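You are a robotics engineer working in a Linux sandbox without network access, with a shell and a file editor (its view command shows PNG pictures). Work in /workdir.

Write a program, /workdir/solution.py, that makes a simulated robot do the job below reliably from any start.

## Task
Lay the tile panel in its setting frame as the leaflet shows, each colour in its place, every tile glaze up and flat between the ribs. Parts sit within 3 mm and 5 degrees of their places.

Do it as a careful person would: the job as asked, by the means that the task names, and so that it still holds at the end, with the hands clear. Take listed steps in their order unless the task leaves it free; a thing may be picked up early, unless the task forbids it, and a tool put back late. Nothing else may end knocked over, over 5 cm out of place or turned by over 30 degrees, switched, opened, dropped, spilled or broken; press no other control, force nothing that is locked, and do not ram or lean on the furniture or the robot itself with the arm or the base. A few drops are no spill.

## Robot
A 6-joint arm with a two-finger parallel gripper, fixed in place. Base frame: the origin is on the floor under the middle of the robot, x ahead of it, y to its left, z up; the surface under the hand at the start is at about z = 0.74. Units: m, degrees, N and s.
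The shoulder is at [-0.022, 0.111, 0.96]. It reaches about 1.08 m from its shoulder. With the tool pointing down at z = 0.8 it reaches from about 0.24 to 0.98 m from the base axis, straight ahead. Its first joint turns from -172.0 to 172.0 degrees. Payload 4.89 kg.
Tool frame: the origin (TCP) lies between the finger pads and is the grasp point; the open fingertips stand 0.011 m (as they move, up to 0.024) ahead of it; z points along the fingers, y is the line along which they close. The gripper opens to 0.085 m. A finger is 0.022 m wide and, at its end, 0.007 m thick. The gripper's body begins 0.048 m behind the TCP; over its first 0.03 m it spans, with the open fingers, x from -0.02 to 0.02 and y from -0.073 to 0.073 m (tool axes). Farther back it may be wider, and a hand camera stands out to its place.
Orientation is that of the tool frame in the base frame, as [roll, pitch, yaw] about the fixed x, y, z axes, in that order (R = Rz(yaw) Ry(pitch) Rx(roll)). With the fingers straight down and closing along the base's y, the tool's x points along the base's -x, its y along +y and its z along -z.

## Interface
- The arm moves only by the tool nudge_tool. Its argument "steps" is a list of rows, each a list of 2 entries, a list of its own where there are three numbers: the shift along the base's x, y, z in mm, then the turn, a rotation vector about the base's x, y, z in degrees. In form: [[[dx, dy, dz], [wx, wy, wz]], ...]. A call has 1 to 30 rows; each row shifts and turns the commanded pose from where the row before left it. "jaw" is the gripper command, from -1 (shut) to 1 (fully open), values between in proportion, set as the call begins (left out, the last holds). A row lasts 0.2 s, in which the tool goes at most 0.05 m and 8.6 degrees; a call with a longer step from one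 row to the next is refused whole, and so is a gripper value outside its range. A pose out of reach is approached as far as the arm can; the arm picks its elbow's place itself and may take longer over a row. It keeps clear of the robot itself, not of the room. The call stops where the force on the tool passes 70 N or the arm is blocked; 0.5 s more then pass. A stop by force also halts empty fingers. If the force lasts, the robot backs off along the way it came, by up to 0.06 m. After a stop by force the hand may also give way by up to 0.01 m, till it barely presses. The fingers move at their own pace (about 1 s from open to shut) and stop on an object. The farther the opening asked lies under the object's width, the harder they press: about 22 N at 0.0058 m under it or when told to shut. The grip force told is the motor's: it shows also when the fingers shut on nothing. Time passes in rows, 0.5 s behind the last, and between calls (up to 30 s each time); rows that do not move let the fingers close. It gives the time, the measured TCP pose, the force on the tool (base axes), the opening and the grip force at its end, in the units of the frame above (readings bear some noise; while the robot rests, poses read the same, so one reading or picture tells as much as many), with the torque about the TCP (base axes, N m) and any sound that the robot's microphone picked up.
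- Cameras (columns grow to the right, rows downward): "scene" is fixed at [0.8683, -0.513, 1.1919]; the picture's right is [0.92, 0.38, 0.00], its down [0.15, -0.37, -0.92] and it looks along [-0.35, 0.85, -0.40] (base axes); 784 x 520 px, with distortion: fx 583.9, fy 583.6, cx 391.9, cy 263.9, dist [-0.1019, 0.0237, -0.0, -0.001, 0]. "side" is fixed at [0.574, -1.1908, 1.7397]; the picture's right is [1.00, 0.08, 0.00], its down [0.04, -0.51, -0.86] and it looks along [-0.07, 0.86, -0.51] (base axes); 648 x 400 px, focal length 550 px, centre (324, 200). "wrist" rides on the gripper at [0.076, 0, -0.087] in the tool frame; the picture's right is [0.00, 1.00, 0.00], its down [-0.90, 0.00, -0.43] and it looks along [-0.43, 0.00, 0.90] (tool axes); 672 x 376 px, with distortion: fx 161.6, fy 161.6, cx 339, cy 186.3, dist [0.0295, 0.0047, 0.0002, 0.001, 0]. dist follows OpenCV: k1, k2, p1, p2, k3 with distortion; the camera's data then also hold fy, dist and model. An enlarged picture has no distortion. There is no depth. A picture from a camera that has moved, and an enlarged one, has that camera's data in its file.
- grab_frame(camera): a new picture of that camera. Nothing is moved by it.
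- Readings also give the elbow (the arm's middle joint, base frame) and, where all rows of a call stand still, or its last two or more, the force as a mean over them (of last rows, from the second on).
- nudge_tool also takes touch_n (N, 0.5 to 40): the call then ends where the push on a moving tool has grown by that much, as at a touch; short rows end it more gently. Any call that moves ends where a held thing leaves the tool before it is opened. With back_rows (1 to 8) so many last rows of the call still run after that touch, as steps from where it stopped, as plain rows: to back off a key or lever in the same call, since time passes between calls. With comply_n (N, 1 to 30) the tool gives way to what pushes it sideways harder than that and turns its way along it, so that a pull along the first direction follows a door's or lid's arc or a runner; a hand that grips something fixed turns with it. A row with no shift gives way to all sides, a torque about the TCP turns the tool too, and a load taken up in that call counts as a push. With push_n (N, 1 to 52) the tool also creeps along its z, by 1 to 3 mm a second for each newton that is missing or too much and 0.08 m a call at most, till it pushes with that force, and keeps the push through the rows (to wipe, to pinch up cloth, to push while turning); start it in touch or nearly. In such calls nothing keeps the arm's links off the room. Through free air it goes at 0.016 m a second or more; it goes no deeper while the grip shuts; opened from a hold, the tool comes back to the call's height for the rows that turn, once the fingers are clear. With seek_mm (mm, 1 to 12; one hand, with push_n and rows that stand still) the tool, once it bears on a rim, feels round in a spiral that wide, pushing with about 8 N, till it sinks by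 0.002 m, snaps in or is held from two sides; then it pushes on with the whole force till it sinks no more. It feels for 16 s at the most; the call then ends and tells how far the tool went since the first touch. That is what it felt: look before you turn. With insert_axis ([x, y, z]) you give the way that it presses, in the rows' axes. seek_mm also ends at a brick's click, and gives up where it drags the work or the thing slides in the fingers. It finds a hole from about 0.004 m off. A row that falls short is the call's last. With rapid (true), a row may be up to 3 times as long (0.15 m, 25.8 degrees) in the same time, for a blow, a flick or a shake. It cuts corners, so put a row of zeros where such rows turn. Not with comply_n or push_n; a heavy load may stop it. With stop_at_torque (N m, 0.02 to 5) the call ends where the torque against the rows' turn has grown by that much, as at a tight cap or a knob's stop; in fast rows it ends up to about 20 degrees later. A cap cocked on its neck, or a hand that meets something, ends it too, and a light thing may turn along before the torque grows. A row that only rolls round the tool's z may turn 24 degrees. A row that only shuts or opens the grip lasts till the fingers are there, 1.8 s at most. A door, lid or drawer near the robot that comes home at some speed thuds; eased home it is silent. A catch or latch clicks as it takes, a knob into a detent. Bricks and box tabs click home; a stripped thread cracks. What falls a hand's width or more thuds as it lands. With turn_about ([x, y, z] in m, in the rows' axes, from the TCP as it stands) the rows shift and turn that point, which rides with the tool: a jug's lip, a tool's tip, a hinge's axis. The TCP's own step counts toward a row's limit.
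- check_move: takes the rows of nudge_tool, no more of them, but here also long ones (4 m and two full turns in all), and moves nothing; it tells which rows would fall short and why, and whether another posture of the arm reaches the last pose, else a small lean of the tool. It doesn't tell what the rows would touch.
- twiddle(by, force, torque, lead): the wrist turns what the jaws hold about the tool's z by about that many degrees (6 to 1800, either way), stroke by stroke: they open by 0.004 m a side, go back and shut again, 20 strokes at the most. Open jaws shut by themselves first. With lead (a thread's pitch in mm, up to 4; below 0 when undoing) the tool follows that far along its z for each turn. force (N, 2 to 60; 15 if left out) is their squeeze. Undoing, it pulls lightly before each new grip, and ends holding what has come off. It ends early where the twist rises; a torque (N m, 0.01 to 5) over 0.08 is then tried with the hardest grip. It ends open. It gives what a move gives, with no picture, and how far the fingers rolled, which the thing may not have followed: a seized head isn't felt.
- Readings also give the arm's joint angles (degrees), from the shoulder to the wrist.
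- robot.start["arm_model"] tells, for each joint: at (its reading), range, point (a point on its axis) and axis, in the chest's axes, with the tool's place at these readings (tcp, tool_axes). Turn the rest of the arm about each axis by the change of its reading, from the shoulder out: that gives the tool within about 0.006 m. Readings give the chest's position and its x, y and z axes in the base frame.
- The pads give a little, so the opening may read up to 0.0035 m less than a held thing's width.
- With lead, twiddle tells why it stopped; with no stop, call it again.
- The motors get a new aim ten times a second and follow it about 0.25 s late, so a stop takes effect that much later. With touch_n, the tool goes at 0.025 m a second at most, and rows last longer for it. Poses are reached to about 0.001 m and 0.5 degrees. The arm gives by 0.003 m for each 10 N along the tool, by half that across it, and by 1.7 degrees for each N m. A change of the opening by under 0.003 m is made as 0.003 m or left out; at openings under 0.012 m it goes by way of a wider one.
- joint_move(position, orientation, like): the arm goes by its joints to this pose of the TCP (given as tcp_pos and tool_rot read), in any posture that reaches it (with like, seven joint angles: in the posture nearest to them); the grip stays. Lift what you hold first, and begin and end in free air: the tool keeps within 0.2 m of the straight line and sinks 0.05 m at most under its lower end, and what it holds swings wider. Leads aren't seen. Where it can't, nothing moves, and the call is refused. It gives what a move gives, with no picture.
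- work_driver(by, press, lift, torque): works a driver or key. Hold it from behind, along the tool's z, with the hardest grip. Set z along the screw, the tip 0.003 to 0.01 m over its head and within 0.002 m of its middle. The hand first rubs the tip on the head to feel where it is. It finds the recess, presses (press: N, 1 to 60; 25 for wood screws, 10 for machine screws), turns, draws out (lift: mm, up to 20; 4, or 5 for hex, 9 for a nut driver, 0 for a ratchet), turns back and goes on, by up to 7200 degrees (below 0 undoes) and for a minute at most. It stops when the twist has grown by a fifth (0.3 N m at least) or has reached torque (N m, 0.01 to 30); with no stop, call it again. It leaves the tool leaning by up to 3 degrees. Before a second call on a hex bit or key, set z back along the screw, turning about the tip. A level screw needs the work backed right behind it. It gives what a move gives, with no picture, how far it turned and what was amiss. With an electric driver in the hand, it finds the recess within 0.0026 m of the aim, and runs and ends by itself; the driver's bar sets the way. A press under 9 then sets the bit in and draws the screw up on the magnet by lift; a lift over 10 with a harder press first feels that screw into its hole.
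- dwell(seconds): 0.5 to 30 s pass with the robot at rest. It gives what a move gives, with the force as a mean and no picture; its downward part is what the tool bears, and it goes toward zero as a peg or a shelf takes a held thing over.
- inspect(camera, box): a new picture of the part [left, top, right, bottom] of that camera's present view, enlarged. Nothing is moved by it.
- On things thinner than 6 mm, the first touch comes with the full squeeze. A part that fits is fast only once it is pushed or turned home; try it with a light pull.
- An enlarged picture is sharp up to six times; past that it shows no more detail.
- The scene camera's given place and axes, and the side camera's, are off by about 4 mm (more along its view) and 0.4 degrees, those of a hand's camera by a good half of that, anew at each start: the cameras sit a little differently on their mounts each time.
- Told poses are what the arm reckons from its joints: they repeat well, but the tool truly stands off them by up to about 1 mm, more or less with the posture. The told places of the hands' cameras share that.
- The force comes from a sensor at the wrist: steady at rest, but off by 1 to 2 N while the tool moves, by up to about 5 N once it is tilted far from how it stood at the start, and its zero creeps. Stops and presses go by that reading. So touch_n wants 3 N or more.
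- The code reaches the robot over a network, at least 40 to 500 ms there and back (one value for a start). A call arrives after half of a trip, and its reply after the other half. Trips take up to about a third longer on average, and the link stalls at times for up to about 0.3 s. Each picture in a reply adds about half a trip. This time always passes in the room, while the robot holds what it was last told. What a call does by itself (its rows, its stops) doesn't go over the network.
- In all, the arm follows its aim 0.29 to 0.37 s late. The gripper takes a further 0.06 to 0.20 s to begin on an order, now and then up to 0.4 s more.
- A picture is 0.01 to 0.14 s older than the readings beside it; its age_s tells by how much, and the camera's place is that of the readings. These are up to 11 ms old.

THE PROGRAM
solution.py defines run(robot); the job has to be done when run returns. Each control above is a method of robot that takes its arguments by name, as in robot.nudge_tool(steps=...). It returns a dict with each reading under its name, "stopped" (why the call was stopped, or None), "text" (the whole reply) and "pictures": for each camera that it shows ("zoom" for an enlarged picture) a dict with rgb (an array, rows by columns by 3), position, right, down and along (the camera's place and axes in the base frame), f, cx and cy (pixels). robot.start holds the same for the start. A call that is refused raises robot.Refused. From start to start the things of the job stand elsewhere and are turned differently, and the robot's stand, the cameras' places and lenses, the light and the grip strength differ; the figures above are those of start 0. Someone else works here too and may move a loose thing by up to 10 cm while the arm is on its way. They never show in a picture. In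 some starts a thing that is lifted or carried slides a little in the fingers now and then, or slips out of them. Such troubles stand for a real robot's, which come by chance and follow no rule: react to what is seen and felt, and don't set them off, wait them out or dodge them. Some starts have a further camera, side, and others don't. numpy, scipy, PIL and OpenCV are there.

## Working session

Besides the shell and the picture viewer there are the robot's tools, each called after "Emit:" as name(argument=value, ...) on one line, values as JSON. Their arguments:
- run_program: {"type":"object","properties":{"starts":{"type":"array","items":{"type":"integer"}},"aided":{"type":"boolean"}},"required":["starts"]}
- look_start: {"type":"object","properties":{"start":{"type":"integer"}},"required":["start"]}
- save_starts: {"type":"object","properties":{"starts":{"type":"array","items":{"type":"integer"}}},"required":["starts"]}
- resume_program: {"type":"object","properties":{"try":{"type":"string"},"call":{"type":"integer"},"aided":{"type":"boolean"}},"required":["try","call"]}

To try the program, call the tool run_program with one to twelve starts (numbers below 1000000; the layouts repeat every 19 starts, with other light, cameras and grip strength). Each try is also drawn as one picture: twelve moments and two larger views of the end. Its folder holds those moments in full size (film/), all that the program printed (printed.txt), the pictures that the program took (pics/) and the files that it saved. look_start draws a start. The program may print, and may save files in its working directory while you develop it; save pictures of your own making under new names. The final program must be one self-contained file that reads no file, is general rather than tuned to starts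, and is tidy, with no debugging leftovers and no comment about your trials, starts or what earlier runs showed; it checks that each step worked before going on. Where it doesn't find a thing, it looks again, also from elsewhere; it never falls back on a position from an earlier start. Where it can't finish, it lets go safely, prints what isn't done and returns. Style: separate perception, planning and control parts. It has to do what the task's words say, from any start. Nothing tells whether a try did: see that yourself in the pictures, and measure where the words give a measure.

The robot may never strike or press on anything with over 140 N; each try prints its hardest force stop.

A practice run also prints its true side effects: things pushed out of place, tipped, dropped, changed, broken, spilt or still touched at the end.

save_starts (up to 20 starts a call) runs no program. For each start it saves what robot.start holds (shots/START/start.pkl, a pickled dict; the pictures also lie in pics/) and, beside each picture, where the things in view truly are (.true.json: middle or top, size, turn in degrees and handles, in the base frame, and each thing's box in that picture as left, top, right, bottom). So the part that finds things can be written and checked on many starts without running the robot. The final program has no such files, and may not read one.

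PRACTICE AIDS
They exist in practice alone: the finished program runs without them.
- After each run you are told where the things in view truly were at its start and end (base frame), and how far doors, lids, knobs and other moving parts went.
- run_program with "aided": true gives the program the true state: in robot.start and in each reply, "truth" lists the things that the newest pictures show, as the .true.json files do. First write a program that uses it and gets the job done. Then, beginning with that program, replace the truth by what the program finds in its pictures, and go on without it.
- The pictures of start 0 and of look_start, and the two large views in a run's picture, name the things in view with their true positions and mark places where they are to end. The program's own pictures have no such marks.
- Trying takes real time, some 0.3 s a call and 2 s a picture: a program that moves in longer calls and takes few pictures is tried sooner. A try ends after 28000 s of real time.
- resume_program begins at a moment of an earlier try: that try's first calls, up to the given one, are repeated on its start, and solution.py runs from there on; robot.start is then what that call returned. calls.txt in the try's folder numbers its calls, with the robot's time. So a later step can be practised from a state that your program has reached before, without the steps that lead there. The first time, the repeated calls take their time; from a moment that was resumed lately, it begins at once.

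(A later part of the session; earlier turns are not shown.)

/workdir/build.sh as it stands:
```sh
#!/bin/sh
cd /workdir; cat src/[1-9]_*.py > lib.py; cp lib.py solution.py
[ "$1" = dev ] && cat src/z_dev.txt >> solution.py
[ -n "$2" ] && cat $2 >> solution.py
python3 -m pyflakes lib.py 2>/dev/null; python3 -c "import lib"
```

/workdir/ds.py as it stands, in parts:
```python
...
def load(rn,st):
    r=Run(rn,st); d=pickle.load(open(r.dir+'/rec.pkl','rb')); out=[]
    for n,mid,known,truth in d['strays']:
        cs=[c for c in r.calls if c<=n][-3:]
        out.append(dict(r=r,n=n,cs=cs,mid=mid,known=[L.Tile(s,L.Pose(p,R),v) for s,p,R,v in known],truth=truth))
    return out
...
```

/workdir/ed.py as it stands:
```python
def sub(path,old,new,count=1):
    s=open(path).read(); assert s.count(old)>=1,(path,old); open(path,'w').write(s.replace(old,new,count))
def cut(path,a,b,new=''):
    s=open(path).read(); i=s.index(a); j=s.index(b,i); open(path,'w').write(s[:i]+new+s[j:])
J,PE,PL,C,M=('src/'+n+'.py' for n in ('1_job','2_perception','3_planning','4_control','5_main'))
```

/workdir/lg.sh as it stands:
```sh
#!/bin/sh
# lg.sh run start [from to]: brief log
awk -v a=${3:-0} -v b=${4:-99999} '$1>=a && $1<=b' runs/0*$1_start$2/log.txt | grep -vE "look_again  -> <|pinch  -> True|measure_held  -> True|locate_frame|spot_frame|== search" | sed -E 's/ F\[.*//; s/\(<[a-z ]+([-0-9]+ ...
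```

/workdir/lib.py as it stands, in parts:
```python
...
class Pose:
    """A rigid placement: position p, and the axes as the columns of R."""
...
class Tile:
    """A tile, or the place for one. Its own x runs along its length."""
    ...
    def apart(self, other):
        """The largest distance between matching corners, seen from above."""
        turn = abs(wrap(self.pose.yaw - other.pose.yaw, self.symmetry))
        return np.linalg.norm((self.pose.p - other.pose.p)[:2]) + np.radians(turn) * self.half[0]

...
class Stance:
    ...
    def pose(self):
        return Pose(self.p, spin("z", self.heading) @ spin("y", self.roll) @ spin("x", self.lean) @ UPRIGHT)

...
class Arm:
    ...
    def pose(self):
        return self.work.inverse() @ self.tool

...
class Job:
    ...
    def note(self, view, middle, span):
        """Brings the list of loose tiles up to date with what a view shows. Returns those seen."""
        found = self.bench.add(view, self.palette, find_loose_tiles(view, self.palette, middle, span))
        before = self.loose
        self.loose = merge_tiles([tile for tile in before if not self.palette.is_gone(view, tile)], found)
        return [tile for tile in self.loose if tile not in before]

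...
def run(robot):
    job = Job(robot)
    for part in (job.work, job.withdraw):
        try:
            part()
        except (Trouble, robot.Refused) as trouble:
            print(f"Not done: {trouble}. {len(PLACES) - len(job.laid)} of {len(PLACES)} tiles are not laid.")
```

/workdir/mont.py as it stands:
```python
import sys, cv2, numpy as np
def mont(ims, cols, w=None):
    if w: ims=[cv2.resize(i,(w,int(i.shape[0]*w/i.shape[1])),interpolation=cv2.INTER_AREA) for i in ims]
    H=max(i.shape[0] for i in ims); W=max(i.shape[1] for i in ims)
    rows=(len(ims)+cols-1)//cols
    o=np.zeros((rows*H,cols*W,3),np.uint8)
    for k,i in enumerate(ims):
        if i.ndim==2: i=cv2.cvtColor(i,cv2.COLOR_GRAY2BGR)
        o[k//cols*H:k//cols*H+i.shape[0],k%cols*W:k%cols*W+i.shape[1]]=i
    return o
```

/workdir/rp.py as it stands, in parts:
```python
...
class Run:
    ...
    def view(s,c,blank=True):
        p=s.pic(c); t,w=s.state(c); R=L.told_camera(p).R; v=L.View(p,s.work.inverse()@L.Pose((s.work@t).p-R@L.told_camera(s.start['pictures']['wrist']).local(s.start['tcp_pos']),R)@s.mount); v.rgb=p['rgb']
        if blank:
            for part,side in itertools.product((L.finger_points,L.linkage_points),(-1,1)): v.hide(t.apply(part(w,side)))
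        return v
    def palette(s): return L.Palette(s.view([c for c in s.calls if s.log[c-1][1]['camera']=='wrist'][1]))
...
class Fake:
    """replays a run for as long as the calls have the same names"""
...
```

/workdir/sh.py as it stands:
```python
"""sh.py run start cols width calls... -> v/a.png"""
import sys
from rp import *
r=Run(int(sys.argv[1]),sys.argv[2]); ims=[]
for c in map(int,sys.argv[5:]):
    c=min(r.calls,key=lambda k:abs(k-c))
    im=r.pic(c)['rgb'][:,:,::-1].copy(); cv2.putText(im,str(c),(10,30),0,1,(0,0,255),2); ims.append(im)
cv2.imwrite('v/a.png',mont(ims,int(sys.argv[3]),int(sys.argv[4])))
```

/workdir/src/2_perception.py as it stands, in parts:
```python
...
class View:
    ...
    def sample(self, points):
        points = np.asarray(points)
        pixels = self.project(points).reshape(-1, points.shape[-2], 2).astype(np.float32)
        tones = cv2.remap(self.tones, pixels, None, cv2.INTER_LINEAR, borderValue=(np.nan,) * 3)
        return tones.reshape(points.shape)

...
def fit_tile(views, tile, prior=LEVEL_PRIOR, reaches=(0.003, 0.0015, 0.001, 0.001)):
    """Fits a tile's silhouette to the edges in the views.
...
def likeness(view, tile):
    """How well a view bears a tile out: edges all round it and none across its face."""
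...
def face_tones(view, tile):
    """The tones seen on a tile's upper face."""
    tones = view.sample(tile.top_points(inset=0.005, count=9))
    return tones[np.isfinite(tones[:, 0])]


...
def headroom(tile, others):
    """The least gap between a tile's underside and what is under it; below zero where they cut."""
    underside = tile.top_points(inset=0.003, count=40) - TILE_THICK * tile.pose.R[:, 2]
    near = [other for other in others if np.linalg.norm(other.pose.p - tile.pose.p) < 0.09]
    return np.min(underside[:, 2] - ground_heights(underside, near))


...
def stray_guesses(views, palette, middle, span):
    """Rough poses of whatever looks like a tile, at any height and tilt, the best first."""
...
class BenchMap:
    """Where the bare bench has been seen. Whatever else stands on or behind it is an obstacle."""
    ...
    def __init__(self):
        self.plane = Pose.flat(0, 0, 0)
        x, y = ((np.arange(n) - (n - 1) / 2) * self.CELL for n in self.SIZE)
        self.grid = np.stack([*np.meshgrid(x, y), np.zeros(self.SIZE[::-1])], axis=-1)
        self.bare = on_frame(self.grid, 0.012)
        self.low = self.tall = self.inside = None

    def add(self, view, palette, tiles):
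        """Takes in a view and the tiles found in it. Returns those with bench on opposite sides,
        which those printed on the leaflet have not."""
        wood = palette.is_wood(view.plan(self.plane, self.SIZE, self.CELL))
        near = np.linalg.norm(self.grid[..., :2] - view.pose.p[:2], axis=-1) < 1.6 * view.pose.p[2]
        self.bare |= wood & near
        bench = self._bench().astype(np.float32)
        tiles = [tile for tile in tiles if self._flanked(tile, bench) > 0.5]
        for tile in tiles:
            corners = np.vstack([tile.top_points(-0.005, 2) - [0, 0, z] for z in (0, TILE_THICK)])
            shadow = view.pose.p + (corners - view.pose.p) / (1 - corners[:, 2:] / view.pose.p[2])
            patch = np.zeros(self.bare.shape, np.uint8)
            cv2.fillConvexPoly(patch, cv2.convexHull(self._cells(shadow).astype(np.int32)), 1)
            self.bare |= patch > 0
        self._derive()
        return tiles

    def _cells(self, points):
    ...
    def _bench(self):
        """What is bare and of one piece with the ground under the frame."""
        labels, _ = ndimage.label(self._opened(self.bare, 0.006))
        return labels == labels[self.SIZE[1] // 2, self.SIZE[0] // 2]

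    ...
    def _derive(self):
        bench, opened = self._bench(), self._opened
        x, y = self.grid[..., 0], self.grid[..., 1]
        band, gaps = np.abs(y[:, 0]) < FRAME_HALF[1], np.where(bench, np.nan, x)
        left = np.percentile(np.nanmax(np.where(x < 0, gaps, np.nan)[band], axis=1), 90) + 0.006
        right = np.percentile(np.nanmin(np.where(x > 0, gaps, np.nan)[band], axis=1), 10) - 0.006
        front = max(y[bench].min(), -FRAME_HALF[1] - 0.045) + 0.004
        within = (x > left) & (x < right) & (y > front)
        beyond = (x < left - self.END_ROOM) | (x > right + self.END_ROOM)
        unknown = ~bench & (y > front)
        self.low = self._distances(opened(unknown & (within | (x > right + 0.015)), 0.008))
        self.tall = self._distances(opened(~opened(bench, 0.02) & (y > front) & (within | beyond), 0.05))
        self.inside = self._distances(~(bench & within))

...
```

Emit:
run_program(starts=[20,23,26,27,21,31])

```text
start 20: the program ran to its end; ended at 1115 s after 609 calls; force stops 0; side effects: none; picture: runs/018_start20/film.png
truly, at the start (base frame, m): green long tile middle [0.484, 0.657, 0.754], turned 45.0 degrees; grey long tile middle [0.348, 0.628, 0.754], turned 39.0 degrees; white square tile middle [0.474, 0.794, 0.754], turned 45.0 degrees; green long tile middle [0.82, 0.166, 0.754], turned 45.0 degrees; grey long tile middle [0.866, 0.12, 0.754], turned 45.0 degrees; white square tile middle [0.895, 0.374, 0.754], turned 45.0 degrees; green long tile middle [0.313, 0.673, 0.754], turned 45.0 degrees; grey square tile middle [0.987, 0.282, 0.754], turned 45.0 degrees; white long tile middle [0.266, 0.719, 0.754], turned 45.0 degrees; green long tile middle [0.726, 0.26, 0.754], turned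 45.0 degrees; grey long tile middle [0.856, 0.299, 0.754], turned -129.0 degrees; white long tile middle [0.897, 0.244, 0.754], turned 45.0 degrees; grey long tile middle [0.428, 0.704, 0.754], turned 54.0 degrees; white long tile middle [0.406, 0.579, 0.754], turned 45.0 degrees; green square tile middle [0.941, 0.328, 0.754], turned 45.0 degrees; grey long tile middle [0.391, 0.75, 0.754], turned 45.0 degrees
truly, at the end (base frame, m): green long tile middle [0.472, 0.503, 0.759], turned -45.0 degrees; grey long tile middle [0.501, 0.563, 0.759], turned 45.0 degrees; white square tile middle [0.545, 0.607, 0.759], turned 45.0 degrees; green long tile middle [0.68, 0.325, 0.759], turned 45.0 degrees; grey long tile middle [0.649, 0.384, 0.759], turned 135.0 degrees; white square tile middle [0.724, 0.429, 0.759], turned -45.0 degrees; green long tile middle [0.531, 0.503, 0.759], turned -44.0 degrees; grey square tile middle [0.753, 0.399, 0.759], turned 45.0 degrees; white long tile middle [0.68, 0.444, 0.759], turned 45.0 degrees; green long tile middle [0.65, 0.503, 0.759], turned 135.0 degrees; grey long tile middle [0.59, 0.384, 0.759], turned -45.0 degrees; white long tile middle [0.62, 0.444, 0.759], turned 45.0 degrees; grey long tile middle [0.561, 0.562, 0.759], turned 45.0 degrees; white long tile middle [0.561, 0.444, 0.759], turned 45.0 degrees; green square tile middle [0.635, 0.34, 0.759], turned 45.0 degrees; grey long tile middle [0.709, 0.384, 0.759], turned -45.0 degrees
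laid 19 calls 609 clock 1114.4 real 1028 cpu 125

start 23: the program ran to its end; ended at 799 s after 503 calls; force stops 0; side effects: none; picture: runs/018_start23/film.png
truly, at the start (base frame, m): green long tile middle [0.52, 0.48, 0.754], turned 45.0 degrees; grey long tile middle [0.395, 0.449, 0.754], turned 45.0 degrees; white square tile middle [0.51, 0.617, 0.754], turned 45.0 degrees; green long tile middle [0.855, -0.01, 0.754], turned 45.0 degrees; grey long tile middle [0.902, -0.057, 0.754], turned 45.0 degrees; white square tile middle [0.931, 0.179, 0.754], turned 133.0 degrees; green long tile middle [0.349, 0.496, 0.754], turned 45.0 degrees; grey square tile middle [1.032, 0.086, 0.754], turned 51.0 degrees; white long tile middle [0.302, 0.542, 0.754], turned 45.0 degrees; green long tile middle [0.762, 0.083, 0.754], turned 45.0 degrees; grey long tile middle [0.886, 0.114, 0.754], turned 45.0 degrees; white long tile middle [0.933, 0.067, 0.754], turned 45.0 degrees; grey long tile middle [0.473, 0.527, 0.754], turned 45.0 degrees; white long tile middle [0.442, 0.402, 0.754], turned 45.0 degrees; green square tile middle [0.976, 0.151, 0.754], turned 45.0 degrees; grey long tile middle [0.428, 0.59, 0.754], turned 104.0 degrees
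truly, at the end (base frame, m): green long tile middle [0.507, 0.325, 0.759], turned -45.0 degrees; grey long tile middle [0.537, 0.386, 0.759], turned 45.0 degrees; white square tile middle [0.581, 0.43, 0.759], turned 45.0 degrees; green long tile middle [0.715, 0.148, 0.759], turned 45.0 degrees; grey long tile middle [0.685, 0.207, 0.759], turned -45.0 degrees; white square tile middle [0.552, 0.281, 0.759], turned 135.0 degrees; green long tile middle [0.566, 0.326, 0.759], turned -45.0 degrees; grey square tile middle [0.789, 0.223, 0.759], turned 45.0 degrees; white long tile middle [0.715, 0.267, 0.759], turned 45.0 degrees; green long tile middle [0.685, 0.327, 0.759], turned 135.0 degrees; grey long tile middle [0.626, 0.208, 0.759], turned 135.0 degrees; white long tile middle [0.656, 0.267, 0.759], turned 45.0 degrees; grey long tile middle [0.596, 0.386, 0.759], turned 45.0 degrees; white long tile middle [0.596, 0.267, 0.759], turned 45.0 degrees; green square tile middle [0.67, 0.163, 0.759], turned 44.0 degrees; grey long tile middle [0.744, 0.207, 0.759], turned 135.0 degrees
laid 19 calls 503 clock 798.6 real 757 cpu 45

start 26: the program ran to its end; ended at 803 s after 480 calls; force stops 0; side effects: none; picture: runs/018_start26/film.png
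truly, at the start (base frame, m): green long tile middle [0.449, 0.48, 0.754], turned 45.0 degrees; grey long tile middle [0.324, 0.449, 0.754], turned 45.0 degrees; white square tile middle [0.439, 0.617, 0.754], turned 45.0 degrees; green long tile middle [0.784, -0.01, 0.754], turned 45.0 degrees; grey long tile middle [0.831, -0.057, 0.754], turned 45.0 degrees; white square tile middle [0.86, 0.197, 0.754], turned 45.0 degrees; green long tile middle [0.278, 0.496, 0.754], turned 45.0 degrees; grey square tile middle [0.952, 0.105, 0.754], turned 45.0 degrees; white long tile middle [0.231, 0.542, 0.754], turned 45.0 degrees; green long tile middle [0.691, 0.083, 0.754], turned 45.0 degrees; grey long tile middle [0.815, 0.114, 0.754], turned 45.0 degrees; white long tile middle [0.862, 0.067, 0.754], turned 45.0 degrees; grey long tile middle [0.402, 0.527, 0.754], turned 45.0 degrees; white long tile middle [0.371, 0.402, 0.754], turned 45.0 degrees; green square tile middle [0.906, 0.151, 0.754], turned 45.0 degrees; grey long tile middle [0.356, 0.574, 0.754], turned 45.0 degrees
truly, at the end (base frame, m): green long tile middle [0.437, 0.326, 0.759], turned -45.0 degrees; grey long tile middle [0.466, 0.386, 0.759], turned 45.0 degrees; white square tile middle [0.511, 0.43, 0.759], turned 135.0 degrees; green long tile middle [0.644, 0.148, 0.759], turned 46.0 degrees; grey long tile middle [0.614, 0.207, 0.759], turned -45.0 degrees; white square tile middle [0.689, 0.252, 0.759], turned -46.0 degrees; green long tile middle [0.496, 0.327, 0.759], turned 135.0 degrees; grey square tile middle [0.718, 0.222, 0.759], turned 45.0 degrees; white long tile middle [0.644, 0.267, 0.759], turned 45.0 degrees; green long tile middle [0.614, 0.326, 0.759], turned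 -45.0 degrees; grey long tile middle [0.555, 0.207, 0.759], turned -45.0 degrees; white long tile middle [0.585, 0.267, 0.759], turned 45.0 degrees; grey long tile middle [0.525, 0.386, 0.759], turned 45.0 degrees; white long tile middle [0.526, 0.266, 0.759], turned 45.0 degrees; green square tile middle [0.6, 0.163, 0.759], turned 45.0 degrees; grey long tile middle [0.674, 0.208, 0.759], turned 135.0 degrees
laid 19 calls 480 clock 803.2 real 747 cpu 42

start 27: the program ran to its end; ended at 961 s after 486 calls; force stops 0; side effects: none; picture: runs/018_start27/film.png
truly, at the start (base frame, m): green long tile middle [0.484, 0.374, 0.754], turned 45.0 degrees; grey long tile middle [0.36, 0.343, 0.754], turned 45.0 degrees; white square tile middle [0.474, 0.511, 0.754], turned 45.0 degrees; green long tile middle [0.82, -0.117, 0.754], turned 45.0 degrees; grey long tile middle [0.866, -0.163, 0.754], turned 45.0 degrees; white square tile middle [0.895, 0.091, 0.754], turned 45.0 degrees; green long tile middle [0.313, 0.39, 0.754], turned 45.0 degrees; grey square tile middle [0.987, -0.001, 0.754], turned 45.0 degrees; white long tile middle [0.267, 0.436, 0.754], turned 45.0 degrees; green long tile middle [0.726, -0.023, 0.754], turned 45.0 degrees; grey long tile middle [0.851, 0.008, 0.754], turned 45.0 degrees; white long tile middle [0.897, -0.039, 0.754], turned 45.0 degrees; grey long tile middle [0.438, 0.421, 0.754], turned 45.0 degrees; white long tile middle [0.407, 0.296, 0.754], turned 45.0 degrees; green square tile middle [0.941, 0.045, 0.754], turned 45.0 degrees; grey long tile middle [0.391, 0.467, 0.754], turned 45.0 degrees
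truly, at the end (base frame, m): green long tile middle [0.472, 0.22, 0.759], turned 135.0 degrees; grey long tile middle [0.502, 0.279, 0.759], turned 45.0 degrees; white square tile middle [0.546, 0.324, 0.759], turned 45.0 degrees; green long tile middle [0.68, 0.042, 0.759], turned 45.0 degrees; grey long tile middle [0.65, 0.101, 0.759], turned 135.0 degrees; white square tile middle [0.725, 0.146, 0.759], turned -45.0 degrees; green long tile middle [0.531, 0.22, 0.759], turned 135.0 degrees; grey square tile middle [0.754, 0.116, 0.759], turned 45.0 degrees; white long tile middle [0.679, 0.161, 0.759], turned 45.0 degrees; green long tile middle [0.65, 0.22, 0.759], turned 135.0 degrees; grey long tile middle [0.59, 0.101, 0.759], turned 135.0 degrees; white long tile middle [0.621, 0.161, 0.759], turned 45.0 degrees; grey long tile middle [0.561, 0.279, 0.759], turned 45.0 degrees; white long tile middle [0.561, 0.161, 0.759], turned 45.0 degrees; green square tile middle [0.634, 0.056, 0.759], turned 45.0 degrees; grey long tile middle [0.709, 0.102, 0.759], turned 135.0 degrees
laid 19 calls 486 clock 960.2 real 835 cpu 43

start 21: the program ran to its end; ended at 965 s after 547 calls; force stops 0; side effects: none; picture: runs/018_start21/film.png
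truly, at the start (base frame, m): green long tile middle [0.555, 0.515, 0.754], turned 45.0 degrees; grey long tile middle [0.431, 0.484, 0.754], turned 45.0 degrees; white square tile middle [0.545, 0.653, 0.754], turned 45.0 degrees; green long tile middle [0.89, 0.025, 0.754], turned 45.0 degrees; grey long tile middle [0.937, -0.022, 0.754], turned 45.0 degrees; white square tile middle [0.977, 0.245, 0.754], turned 17.0 degrees; green long tile middle [0.384, 0.531, 0.754], turned 45.0 degrees; grey square tile middle [1.058, 0.14, 0.754], turned 45.0 degrees; white long tile middle [0.337, 0.578, 0.754], turned 45.0 degrees; green long tile middle [0.797, 0.118, 0.754], turned 45.0 degrees; grey long tile middle [0.921, 0.149, 0.754], turned 45.0 degrees; white long tile middle [0.968, 0.103, 0.754], turned 45.0 degrees; grey long tile middle [0.508, 0.562, 0.754], turned 45.0 degrees; white long tile middle [0.477, 0.438, 0.754], turned 45.0 degrees; green square tile middle [1.012, 0.186, 0.754], turned 45.0 degrees; grey long tile middle [0.462, 0.609, 0.754], turned 45.0 degrees
truly, at the end (base frame, m): green long tile middle [0.542, 0.361, 0.759], turned 135.0 degrees; grey long tile middle [0.572, 0.421, 0.759], turned 45.0 degrees; white square tile middle [0.617, 0.466, 0.759], turned 45.0 degrees; green long tile middle [0.751, 0.183, 0.759], turned 45.0 degrees; grey long tile middle [0.721, 0.242, 0.759], turned -45.0 degrees; white square tile middle [0.795, 0.288, 0.759], turned -45.0 degrees; green long tile middle [0.602, 0.362, 0.759], turned 135.0 degrees; grey square tile middle [0.825, 0.257, 0.759], turned 44.0 degrees; white long tile middle [0.75, 0.302, 0.759], turned 46.0 degrees; green long tile middle [0.721, 0.361, 0.759], turned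 -45.0 degrees; grey long tile middle [0.661, 0.243, 0.759], turned 135.0 degrees; white long tile middle [0.691, 0.302, 0.759], turned 45.0 degrees; grey long tile middle [0.632, 0.421, 0.759], turned 45.0 degrees; white long tile middle [0.631, 0.302, 0.759], turned 45.0 degrees; green square tile middle [0.706, 0.198, 0.759], turned 45.0 degrees; grey long tile middle [0.78, 0.242, 0.759], turned -45.0 degrees
laid 19 calls 547 clock 965.0 real 889 cpu 80

start 31: the program ran to its end; ended at 1119 s after 566 calls; force stops 0; side effects: none; picture: runs/018_start31/film.png
truly, at the start (base frame, m): green long tile middle [0.555, 0.516, 0.754], turned 45.0 degrees; grey long tile middle [0.431, 0.484, 0.754], turned 45.0 degrees; white square tile middle [0.545, 0.653, 0.754], turned 45.0 degrees; green long tile middle [0.88, 0.014, 0.754], turned 49.0 degrees; grey long tile middle [0.937, -0.022, 0.754], turned 45.0 degrees; white square tile middle [0.966, 0.232, 0.754], turned 45.0 degrees; green long tile middle [0.384, 0.531, 0.754], turned 45.0 degrees; grey square tile middle [1.058, 0.14, 0.754], turned 45.0 degrees; white long tile middle [0.337, 0.578, 0.754], turned 45.0 degrees; green long tile middle [0.797, 0.118, 0.754], turned 45.0 degrees; grey long tile middle [0.921, 0.149, 0.754], turned 45.0 degrees; white long tile middle [0.968, 0.103, 0.754], turned 45.0 degrees; grey long tile middle [0.508, 0.562, 0.754], turned 45.0 degrees; white long tile middle [0.477, 0.438, 0.754], turned 45.0 degrees; green square tile middle [1.012, 0.186, 0.754], turned 45.0 degrees; grey long tile middle [0.462, 0.609, 0.754], turned 45.0 degrees
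truly, at the end (base frame, m): green long tile middle [0.542, 0.362, 0.759], turned 135.0 degrees; grey long tile middle [0.572, 0.421, 0.759], turned 45.0 degrees; white square tile middle [0.617, 0.466, 0.759], turned 45.0 degrees; green long tile middle [0.75, 0.183, 0.759], turned 45.0 degrees; grey long tile middle [0.721, 0.243, 0.759], turned -45.0 degrees; white square tile middle [0.795, 0.287, 0.759], turned -45.0 degrees; green long tile middle [0.602, 0.361, 0.759], turned -45.0 degrees; grey square tile middle [0.825, 0.258, 0.759], turned -46.0 degrees; white long tile middle [0.69, 0.302, 0.759], turned 45.0 degrees; green long tile middle [0.721, 0.361, 0.759], turned -45.0 degrees; grey long tile middle [0.661, 0.243, 0.759], turned 135.0 degrees; white long tile middle [0.75, 0.302, 0.759], turned 45.0 degrees; grey long tile middle [0.632, 0.421, 0.759], turned 44.0 degrees; white long tile middle [0.632, 0.302, 0.759], turned 45.0 degrees; green square tile middle [0.706, 0.198, 0.759], turned 45.0 degrees; grey long tile middle [0.779, 0.243, 0.759], turned 135.0 degrees
laid 19 calls 566 clock 1118.0 real 1002 cpu 91
```

```bash
cd /workdir; cat > an.sh <<'E'
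#!/bin/sh
# an.sh run start: anomalies only
echo "--- $2"; ./lg.sh $1 $2 | grep -vE "choose \(-?[0-9]|press -?0.000[0-6]|check_panel|calibrate" | awk '!/scan/ || $1>=36' | sed -E 's/ at \[([-0-9]+)[^,]*,([-0-9]+)[^,]*,([-0-9]+)[^ ]* ([^]]*)\]( goal.*)?/ @\1,\2,\3/; s/ G\[.*//; s/ w[0-9.]+ f[0-9]+//' | tr -s ' ' | tr '\n' '|' | sed -E 's/STOP //g; s/measure_held False @[-0-9,]+//g; s/choose \(None <[^>]*>//g; s/set_aside True/aside/g; s/\| [0-9]+ +\|/|/g'; echo
E
chmod +x an.sh; for s in 20 23 26 27 21 31; do ./an.sh 18 $s; done
```

```text
--- 20
 36 scan (0.2600 -0.0200) -> None 19 loose| 45 SLIP @-146,62,52| 53 find_stray < square -144.4,62.8,13.2 y2.6 p-4.3 r1.2> | 57 press 0.0032 | 57 == tamp (-147,63)| 100 SLIP @-104,41,53| 108 find_stray < long -84.3,-20.5,10.1 y0.3 p1.4 r3.3> | 110 touch @-91,-21,36| 111 pinch False @-90,-22,68| 117 find_stray < long -104.3,40.7,12.2 y87.5 p-0.1 r1.3> | 266 SLIP @-424,-55,53| 273 find_stray < long -424.1,-55.9,5.7 y89.7 p0.2 r1.1> | 282 touch @-389,-29,15| 284 aside @-389,-30,27| 294 SLIP @-43,24,52| 302 find_stray < long -106.4,14.4,21.4 y56.2 p-0.4 r1.9> | 310 touch @-224,-30,25| 312 aside @-224,-30,37| 355 SLIP @84,-21,52| 363 find_stray < long 116.1,-25.0,14.8 y172.9 p-0.3 r-2.6> | 365 scan (-0.2600 -0.0200) -> None 6 loose| 367 scan (-0.3800 -0.0200) -> None 6 loose| 369 scan (-0.3800 0.0450) -> None 5 loose| 371 scan (-0.2600 0.0450) -> None 5 loose| 373 scan (0.2600 0.0450) -> None 6 loose| 380 touch @225,-29,26| 382 aside @225,-29,38| 463 touch @330,119,27| 465 aside @330,119,39| 493 touch @389,86,28| 495 aside @389,86,39|
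--- 23
 36 scan (0.2600 -0.0200) -> None 19 loose| 67 touch @-147,0,35| 353 touch @329,118,27| 355 aside @330,118,39| 381 touch @389,84,28| 383 aside @389,84,40|
--- 26
 36 scan (0.2600 -0.0200) -> None 19 loose|
--- 27
 36 scan (0.2600 -0.0200) -> None 19 loose| 368 touch @389,118,27| 370 aside @389,118,39|
--- 21
 36 scan (0.2600 -0.0200) -> None 19 loose| 190 touch @-270,117,29| 192 aside @-271,117,40| 199 SLIP @-273,120,51| 207 find_stray < square -271.2,120.9,5.1 y89.4 p-0.3 r0.4> | 358 touch @255,111,27| 360 aside @255,111,38| 387 touch @314,86,28| 389 aside @314,86,40| 397 SLIP @195,2,53| 405 find_stray < square 244.2,39.5,5.4 y0.1 p1.7 r0.7> | 430 touch @360,53,28| 432 aside @360,53,39|
--- 31
 36 scan (0.2600 -0.0200) -> None 19 loose| 64 touch @-147,1,36| 128 SLIP @-233,-39,51| 136 find_stray < long -275.9,-41.6,10.2 y111.8 p-0.5 r-17.3> | 143 touch @-285,-44,29| 145 aside @-284,-44,41| 235 touch @358,54,32| 236 pinch False @358,55,66| 242 find_stray < long 406.2,49.1,5.2 y94.8 p-0.1 r0.9> | 275 touch @405,43,27| 277 aside @404,43,40| 319 SLIP @198,-33,53| 327 find_stray < long 251.8,-34.6,5.6 y48.6 p0.1 r0.8> | 389 touch @270,104,27| 391 aside @270,103,38| 419 touch @314,86,28| 421 aside @315,87,39| 448 touch @359,54,28| 450 aside @360,54,41|
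```

View /workdir/runs/018_start20/film.png

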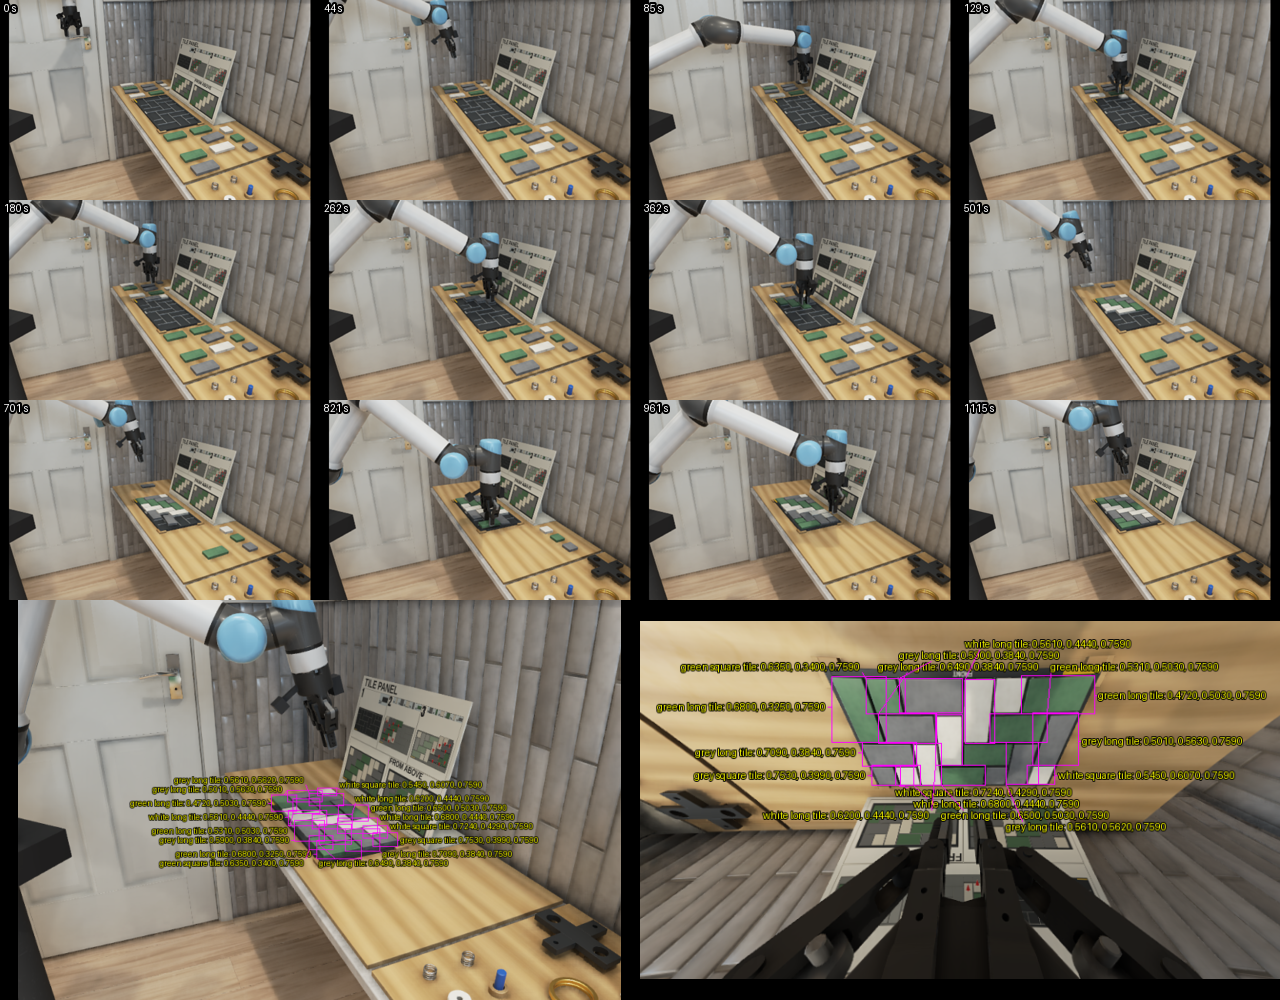

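```bash
cd /workdir && awk '$1>=345 && $1<=384' runs/018_start20/log.txt | cut -c1-170; python3 sh.py 18 20 3 430 104 106 108 359 361 363
```

```text
 347 press  -> -0.0002 
 347 choose  -> (<grey long 84.0,-21.0,10.5 y0.0> <grey long 423.9,-54.8,5.5 y90.0> G[423.9,-54.8,29.1 h0.0] w38 o48 c0.0) 
 350 look_again  -> <grey long 423.9,-55.4,5.5 y90.1> 
 353 pinch  -> True at [423.8,-55.8,29.5 h0.0] w38.4 f35 held <grey long -0.4,-0.0,24.0 y180.0 p0.1 r-180.0>
 355 STOP stopped in row 13: the held thing left the tool; the commanded pose is now the measured one at [84.3,-21.7,52.7 h89.8] goal [84.3,-21.0,52.5 h90.0] F[-0.6, -0.8
 356 measure_held  -> False at [84.3,-21.7,52.7 h89.8] w30.8 f0 held None
 356 == search ([ 0.084 -0.022  0.   ] <grey long 423.9,-54.8,5.5 y90.0>)
 363 find_stray  -> < long 116.1,-25.0,14.8 y172.9 p-0.3 r-2.6> 
 365 scan (-0.2600 -0.0200) -> None 6 loose
 367 scan (-0.3800 -0.0200) -> None 6 loose
 369 scan (-0.3800 0.0450) -> None 5 loose
 371 scan (-0.2600 0.0450) -> None 5 loose
 373 scan (0.2600 0.0450) -> None 6 loose
 373 choose  -> (None <grey long 116.1,-25.0,14.8 y172.9 p-0.3 r-2.6> G[116.1,-25.9,34.7 h82.9 r-2.6 l0.3] w38 o48 c3.5) 
 373 look_again  -> <grey long 116.1,-25.0,14.8 y172.9 p-0.3 r-2.6> 
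 376 pinch  -> True at [116.1,-26.1,34.1 h82.8 r-2.7 l0.2] w38.8 f35 held <grey long -0.1,-0.0,19.3 y180.0 p0.1 r-179.9>
 379 measure_held  -> True at [225.0,-29.5,48.0 h0.1] w38.8 f35 held <grey long 0.6,-0.0,19.4 y-179.9 p0.1 r-179.9>
 380 STOP touch at [225.1,-29.3,26.6 h0.1] goal [225.0,-30.0,19.9 h-0.0] F[-0.4, -0.3, 0.4] w38.8
 382 set_aside  -> True at [225.1,-29.1,38.1 h0.1] w44.4 f0 held None
 382 choose  -> (<grey long 84.0,-21.0,10.5 y0.0> <grey long 225.3,-29.8,5.5 y90.1> G[225.3,-29.8,29.1 h0.1] w38 o48 c0.0) 
```

View /workdir/v/a.png

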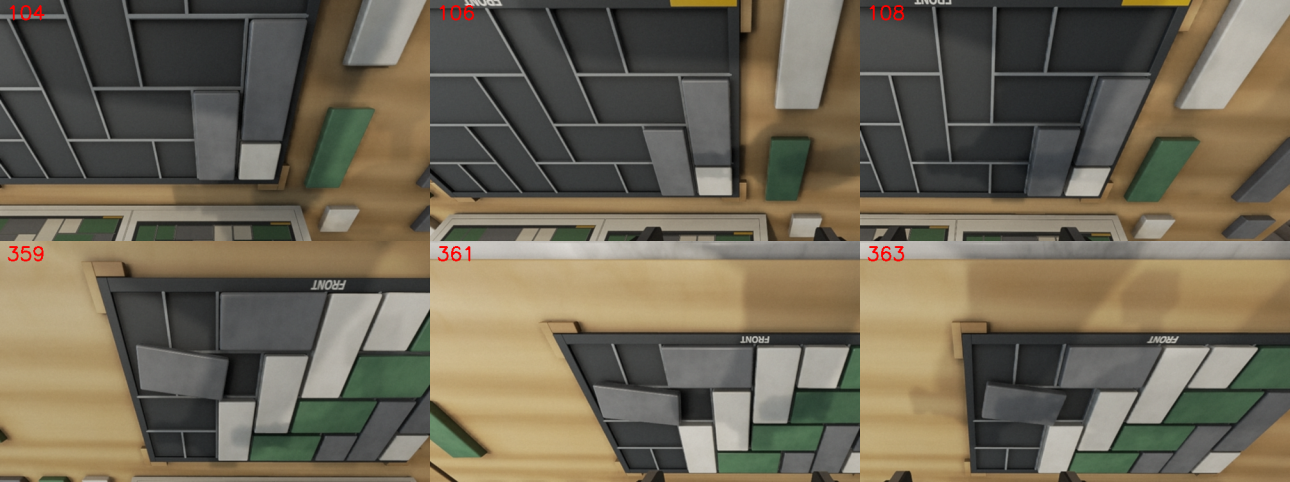

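```bash
cd /workdir && cat > t23.py <<'E'
from rp import *
import sys
r=Run(*sys.argv[1:3]); fake=Fake(r); note=L.Job.note
def d(t): return f"{t.kind}({t.pose.p[0]*1e3:.0f},{t.pose.p[1]*1e3:.0f},y{t.pose.yaw:.0f})"
def n2(s,view,middle,span):
    b=list(s.loose); out=note(s,view,middle,span)
    same=lambda a,c:a.kind==c.kind and a.apart(c)<.008
    rem=[d(t) for t in b if not any(same(t,c) for c in s.loose)]; add=[d(t) for t in s.loose if not any(same(t,c) for c in b)]
    if (rem or add) and fake.n>36: print(fake.n,'-',rem,'+',add,flush=True)
    if fake.n==36: print(len(s.loose),[''.join(v[0]+v[3] for v in t.votes) for t in s.loose if len(set(t.votes))>1])
    return out
L.Job.note=n2
try: L.run(fake)
except SystemExit as e: print(e)
E
(python3 t23.py 18 20 > /tmp/a.txt &  python3 t23.py 18 31 > /tmp/b.txt; wait); cat /tmp/a.txt; echo; cat /tmp/b.txt
```

```text
19 []
273 - [] + ['white long(-424,-55,y90)']
273 - [] + ['grey long(-472,-41,y92)']
350 - ['green long(358,-55,y90)'] + []
369 - ['grey long(-472,-41,y92)'] + []
373 - [] + ['green long(371,19,y91)']

19 []
242 - [] + ['white long(406,49,y95)']
327 - [] + ['grey long(252,-34,y48)']
```

```bash
cd /workdir && python3 sh.py 18 20 3 430 269 271 273; python3 - <<'E'
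from rp import *
for a in ((18,20),(18,23),(18,26),(18,27),(18,21),(18,31),(17,3),(14,13)):
    r=Run(*a); pal=r.palette(); b=L.BenchMap(); wr=[c for c in r.calls if r.log[c-1][1]['camera']=='wrist']; b.add(r.view(wr[1]),pal,[])
    for c in range(22,37,2): b.add(r.view(c),pal,[])
    B=b._bench(); x=b.grid[0,:,0]; band=np.abs(b.grid[:,0,1])<.09
    print(a,'beyond right',B[band][:,(x>.46)&(x<.5)].mean().round(2),b.bare[band][:,(x>.46)&(x<.5)].mean().round(2),'beyond left',B[band][:,(x<-.455)&(x>-.5)].mean().round(2))
E
```

```text
(18, 20) beyond right 0.0 0.99 beyond left 0.34
(18, 23) beyond right 0.0 0.99 beyond left 0.18
(18, 26) beyond right 0.98 0.98 beyond left 0.29
(18, 27) beyond right 0.0 0.98 beyond left 0.24
(18, 21) beyond right 0.0 0.99 beyond left 0.28
(18, 31) beyond right 0.0 0.97 beyond left 0.06
(17, 3) beyond right 0.0 0.98 beyond left 0.34
(14, 13) beyond right 0.0 0.99 beyond left 0.08
```

View /workdir/v/a.png

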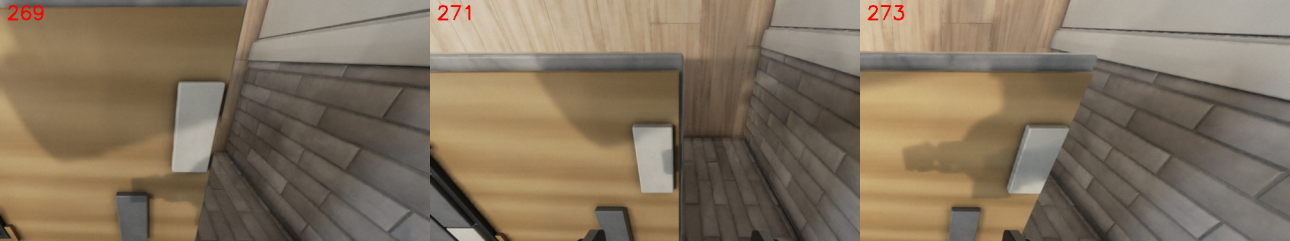

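```bash
cd /workdir && python3 - <<'E'
from ed import *
sub(PE,'''        bench = self._bench().astype(np.float32)
''','''        bench = (self._bench() | self.bare & (self.grid[..., 0] > self.right)).astype(np.float32)
''')
sub(PE,'''        self._derive()
        return tiles
''','''        self._derive()
        return [tile for tile in tiles if tile.pose.p[0] > self.left]
''')
sub(PE,'''        self.low = self.tall = self.inside = None
''','''        self.left, self.right = -np.inf, np.inf
        self.low = self.tall = self.inside = None
''')
sub(PE,'''        front = max(''','''        self.left, self.right = left, right
        front = max(''')
E
./build.sh dev; cat ds.py t13.py; python3 - <<'E'
from rp import *
r=Run(18,20); pal=r.palette(); d=pickle.load(open(r.dir+'/rec.pkl','rb'))
for n,mid,known,_ in d['strays'][1:3]:
    views=[r.view(c) for c in (n-4,n-2,n)]; known=[L.Tile(s,L.Pose(p,R),v) for s,p,R,v in known]
    resting=(g for g in L.stray_guesses(views,pal,mid,.28) if abs(L.headroom(g,known))<.004); seen=[]
    for g in itertools.islice(resting,40):
        t,sides=L.fit_tile(views,g,(0.002,)*3+(0.05,)*3,(0.002,0.0012,0.001))
        over=[np.median(L.face_tones(v,t)[:,0])-np.nanpercentile(v.sample(L.RIM_POINTS)[:,0],40) for v in views]
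        seen.append((round(sides.mean()+np.mean([L.likeness(v,t) for v in views]),2),t.shape,(t.pose.p*1e3).round(1),round(t.pose.yaw),sides.round(2),round(L.headroom(t,known)*1e3,1),np.round(over,2)))
    print(n,*sorted(seen,key=lambda s:-s[0])[:8],sep='\n')
E
```

```text
"""stray dataset"""
from rp import *
def load(rn,st):
    r=Run(rn,st); d=pickle.load(open(r.dir+'/rec.pkl','rb')); out=[]
    for n,mid,known,truth in d['strays']:
        cs=[c for c in r.calls if c<=n][-3:]
        out.append(dict(r=r,n=n,cs=cs,mid=mid,known=[L.Tile(s,L.Pose(p,R),v) for s,p,R,v in known],truth=truth))
    return out
def unknown_truth(e):
    out=[]
    for t in e['truth'] or []:
        p=e['r'].work.local(np.array(t['centre'])); yaw=t['yaw']-e['r'].work.yaw
        if not any(np.linalg.norm(k.pose.p-p)<.004 for k in e['known']) and np.abs(p-e['mid'])[:2].max()<.14: out.append((t['name'][:-5],p,yaw,t['tilt']))
    return out
MAN={(13,5,160):('grey square',-293.3,120.1,15.8,0,2),(13,5,173):('grey square',-326.6,107.7,16.1,0,2),(13,5,187):('grey square',-365.5,94.2,5.5,0.7,0),(13,5,255):('green long',167.7,48,14,109.7,0),
(13,5,280):('green long',-34.2,21.4,14,177,0),(13,5,302):('green long',-34.2,21.4,14,177,0),(13,5,315):('green long',-34.3,25.5,14.4,1,0),(13,5,330):('green long',-273.9,-40.6,5.5,85.7,0),(13,13,467):('green long',62.6,28.2,14.1,35,0),(13,13,480):('green long',204.5,-22.9,5.5,83,0)}
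def entries(runs=((13,5),(13,13))):
    for rn,st in runs:
        for e in load(rn,st):
            if (rn,st)==(13,13) and e['n']>770 or (rn,st)==(13,5) and e['n']>540: continue
            m=MAN.get((rn,st,e['n'])); u=unknown_truth(e)
            e['label']=(m[0],np.array(m[1:4])/1e3,m[4],m[5]) if m else u[0] if u else None
            e['id']=(rn,st,e['n']); yield e
def err(t,l):
    if l is None or t.shape!=l[0].split()[1]: return 1e3
    return np.linalg.norm(t.pose.p-l[1])*1e3+abs(L.wrap(t.pose.yaw-l[2],t.symmetry))*.5+abs(t.pose.tilt-l[3])*.2
from ds import *
import time,sys
from multiprocessing import Pool
cv2.setNumThreads(1)
E=list(entries(eval(sys.argv[1]))) if len(sys.argv)>1 else list(entries())
def f(i):
    e=E[i]; r=e['r']; pal=r.palette(); vs=[r.view(c) for c in e['cs']]; t0=time.time()
    t=L.find_stray(vs,pal,e['mid'],.28,e['known']); t1=time.time()-t0
    return f"{e['id'][1]}/{e['id'][2]} {t1:.0f}s "+(('ok-none' if e['label'] is None else 'MISSED') if t is None else f"{err(t,e['label']):.1f}" if err(t,e['label'])<4 else f"WRONG {t.shape} {(t.pose.p*1e3).round()} y{t.pose.yaw:.0f} t{t.pose.tilt:.0f}")
with Pool(2) as p: print(' | '.join(p.map(f,range(len(E)),1)))
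108
(np.float64(2.1), 'long', array([-84.3, -20.5,  10.1]), 0, array([1., 1., 1., 1.]), np.float64(-2.2), array([ 0.4 ,  0.22, -0.04], dtype=float32))
(np.float64(2.06), 'long', array([20.3, -0.1,  7. ]), 93, array([0.92, 1.  , 0.9 , 1.  ]), np.float64(-7.9), array([0.65, 0.25, 0.31], dtype=float32))
(np.float64(2.05), 'long', array([20.7,  0.5,  6.5]), 93, array([0.83, 1.  , 0.9 , 1.  ]), np.float64(-8.0), array([0.65, 0.24, 0.31], dtype=float32))
(np.float64(2.05), 'long', array([-103.3,   41.7,   11.5]), 90, array([1.  , 0.92, 0.67, 1.  ]), np.float64(-3.2), array([1.08, 0.68, 0.48], dtype=float32))
(np.float64(2.03), 'long', array([19.7, -0.6,  7.7]), 94, array([0.92, 1.  , 0.8 , 1.  ]), np.float64(-7.7), array([0.65, 0.25, 0.31], dtype=float32))
(np.float64(2.03), 'long', array([20.1,  0.3,  7. ]), 93, array([0.83, 1.  , 0.87, 0.97]), np.float64(-7.7), array([0.65, 0.24, 0.31], dtype=float32))
(np.float64(2.03), 'long', array([-103.5,   41.6,   11.7]), 90, array([1.  , 0.92, 0.67, 1.  ]), np.float64(-2.7), array([1.08, 0.68, 0.48], dtype=float32))
(np.float64(2.02), 'long', array([-103.5,   41.6,   11.6]), 90, array([1.  , 0.92, 0.67, 1.  ]), np.float64(-2.6), array([1.08, 0.68, 0.48], dtype=float32))
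117
(np.float64(2.11), 'long', array([20.8,  1. ,  5.5]), 92, array([1., 1., 1., 1.]), np.float64(-8.3), array([ 0.29, -0.03,  0.02], dtype=float32))
(np.float64(2.11), 'long', array([20.7,  0.9,  5.6]), 92, array([1., 1., 1., 1.]), np.float64(-8.3), array([ 0.29, -0.03,  0.02], dtype=float32))
(np.float64(2.04), 'long', array([-23.9, -43.2,  11.2]), 90, array([1., 1., 1., 1.]), np.float64(-0.2), array([ 0.3 , -0.01, -0.13], dtype=float32))
(np.float64(2.02), 'long', array([-104.3,   40.7,   12.2]), 87, array([1.  , 1.  , 1.  , 0.93]), np.float64(1.3), array([0.49, 0.44, 0.58], dtype=float32))
(np.float64(2.01), 'long', array([-104.6,   41.6,   11.8]), 90, array([1., 1., 1., 1.]), np.float64(0.8), array([0.49, 0.44, 0.58], dtype=float32))
(np.float64(2.01), 'long', array([-104.5,   41.7,   11.7]), 90, array([1., 1., 1., 1.]), np.float64(0.7), array([0.49, 0.44, 0.58], dtype=float32))
(np.float64(2.01), 'long', array([-104.8,   41. ,   12.1]), 91, array([1.  , 1.  , 0.97, 1.  ]), np.float64(0.7), array([0.49, 0.44, 0.58], dtype=float32))
(np.float64(2.0), 'long', array([-145.6,   -1.6,   15.8]), 90, array([1.  , 0.83, 1.  , 1.  ]), np.float64(-7.3), array([0.47, 0.36, 0.49], dtype=float32))
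```

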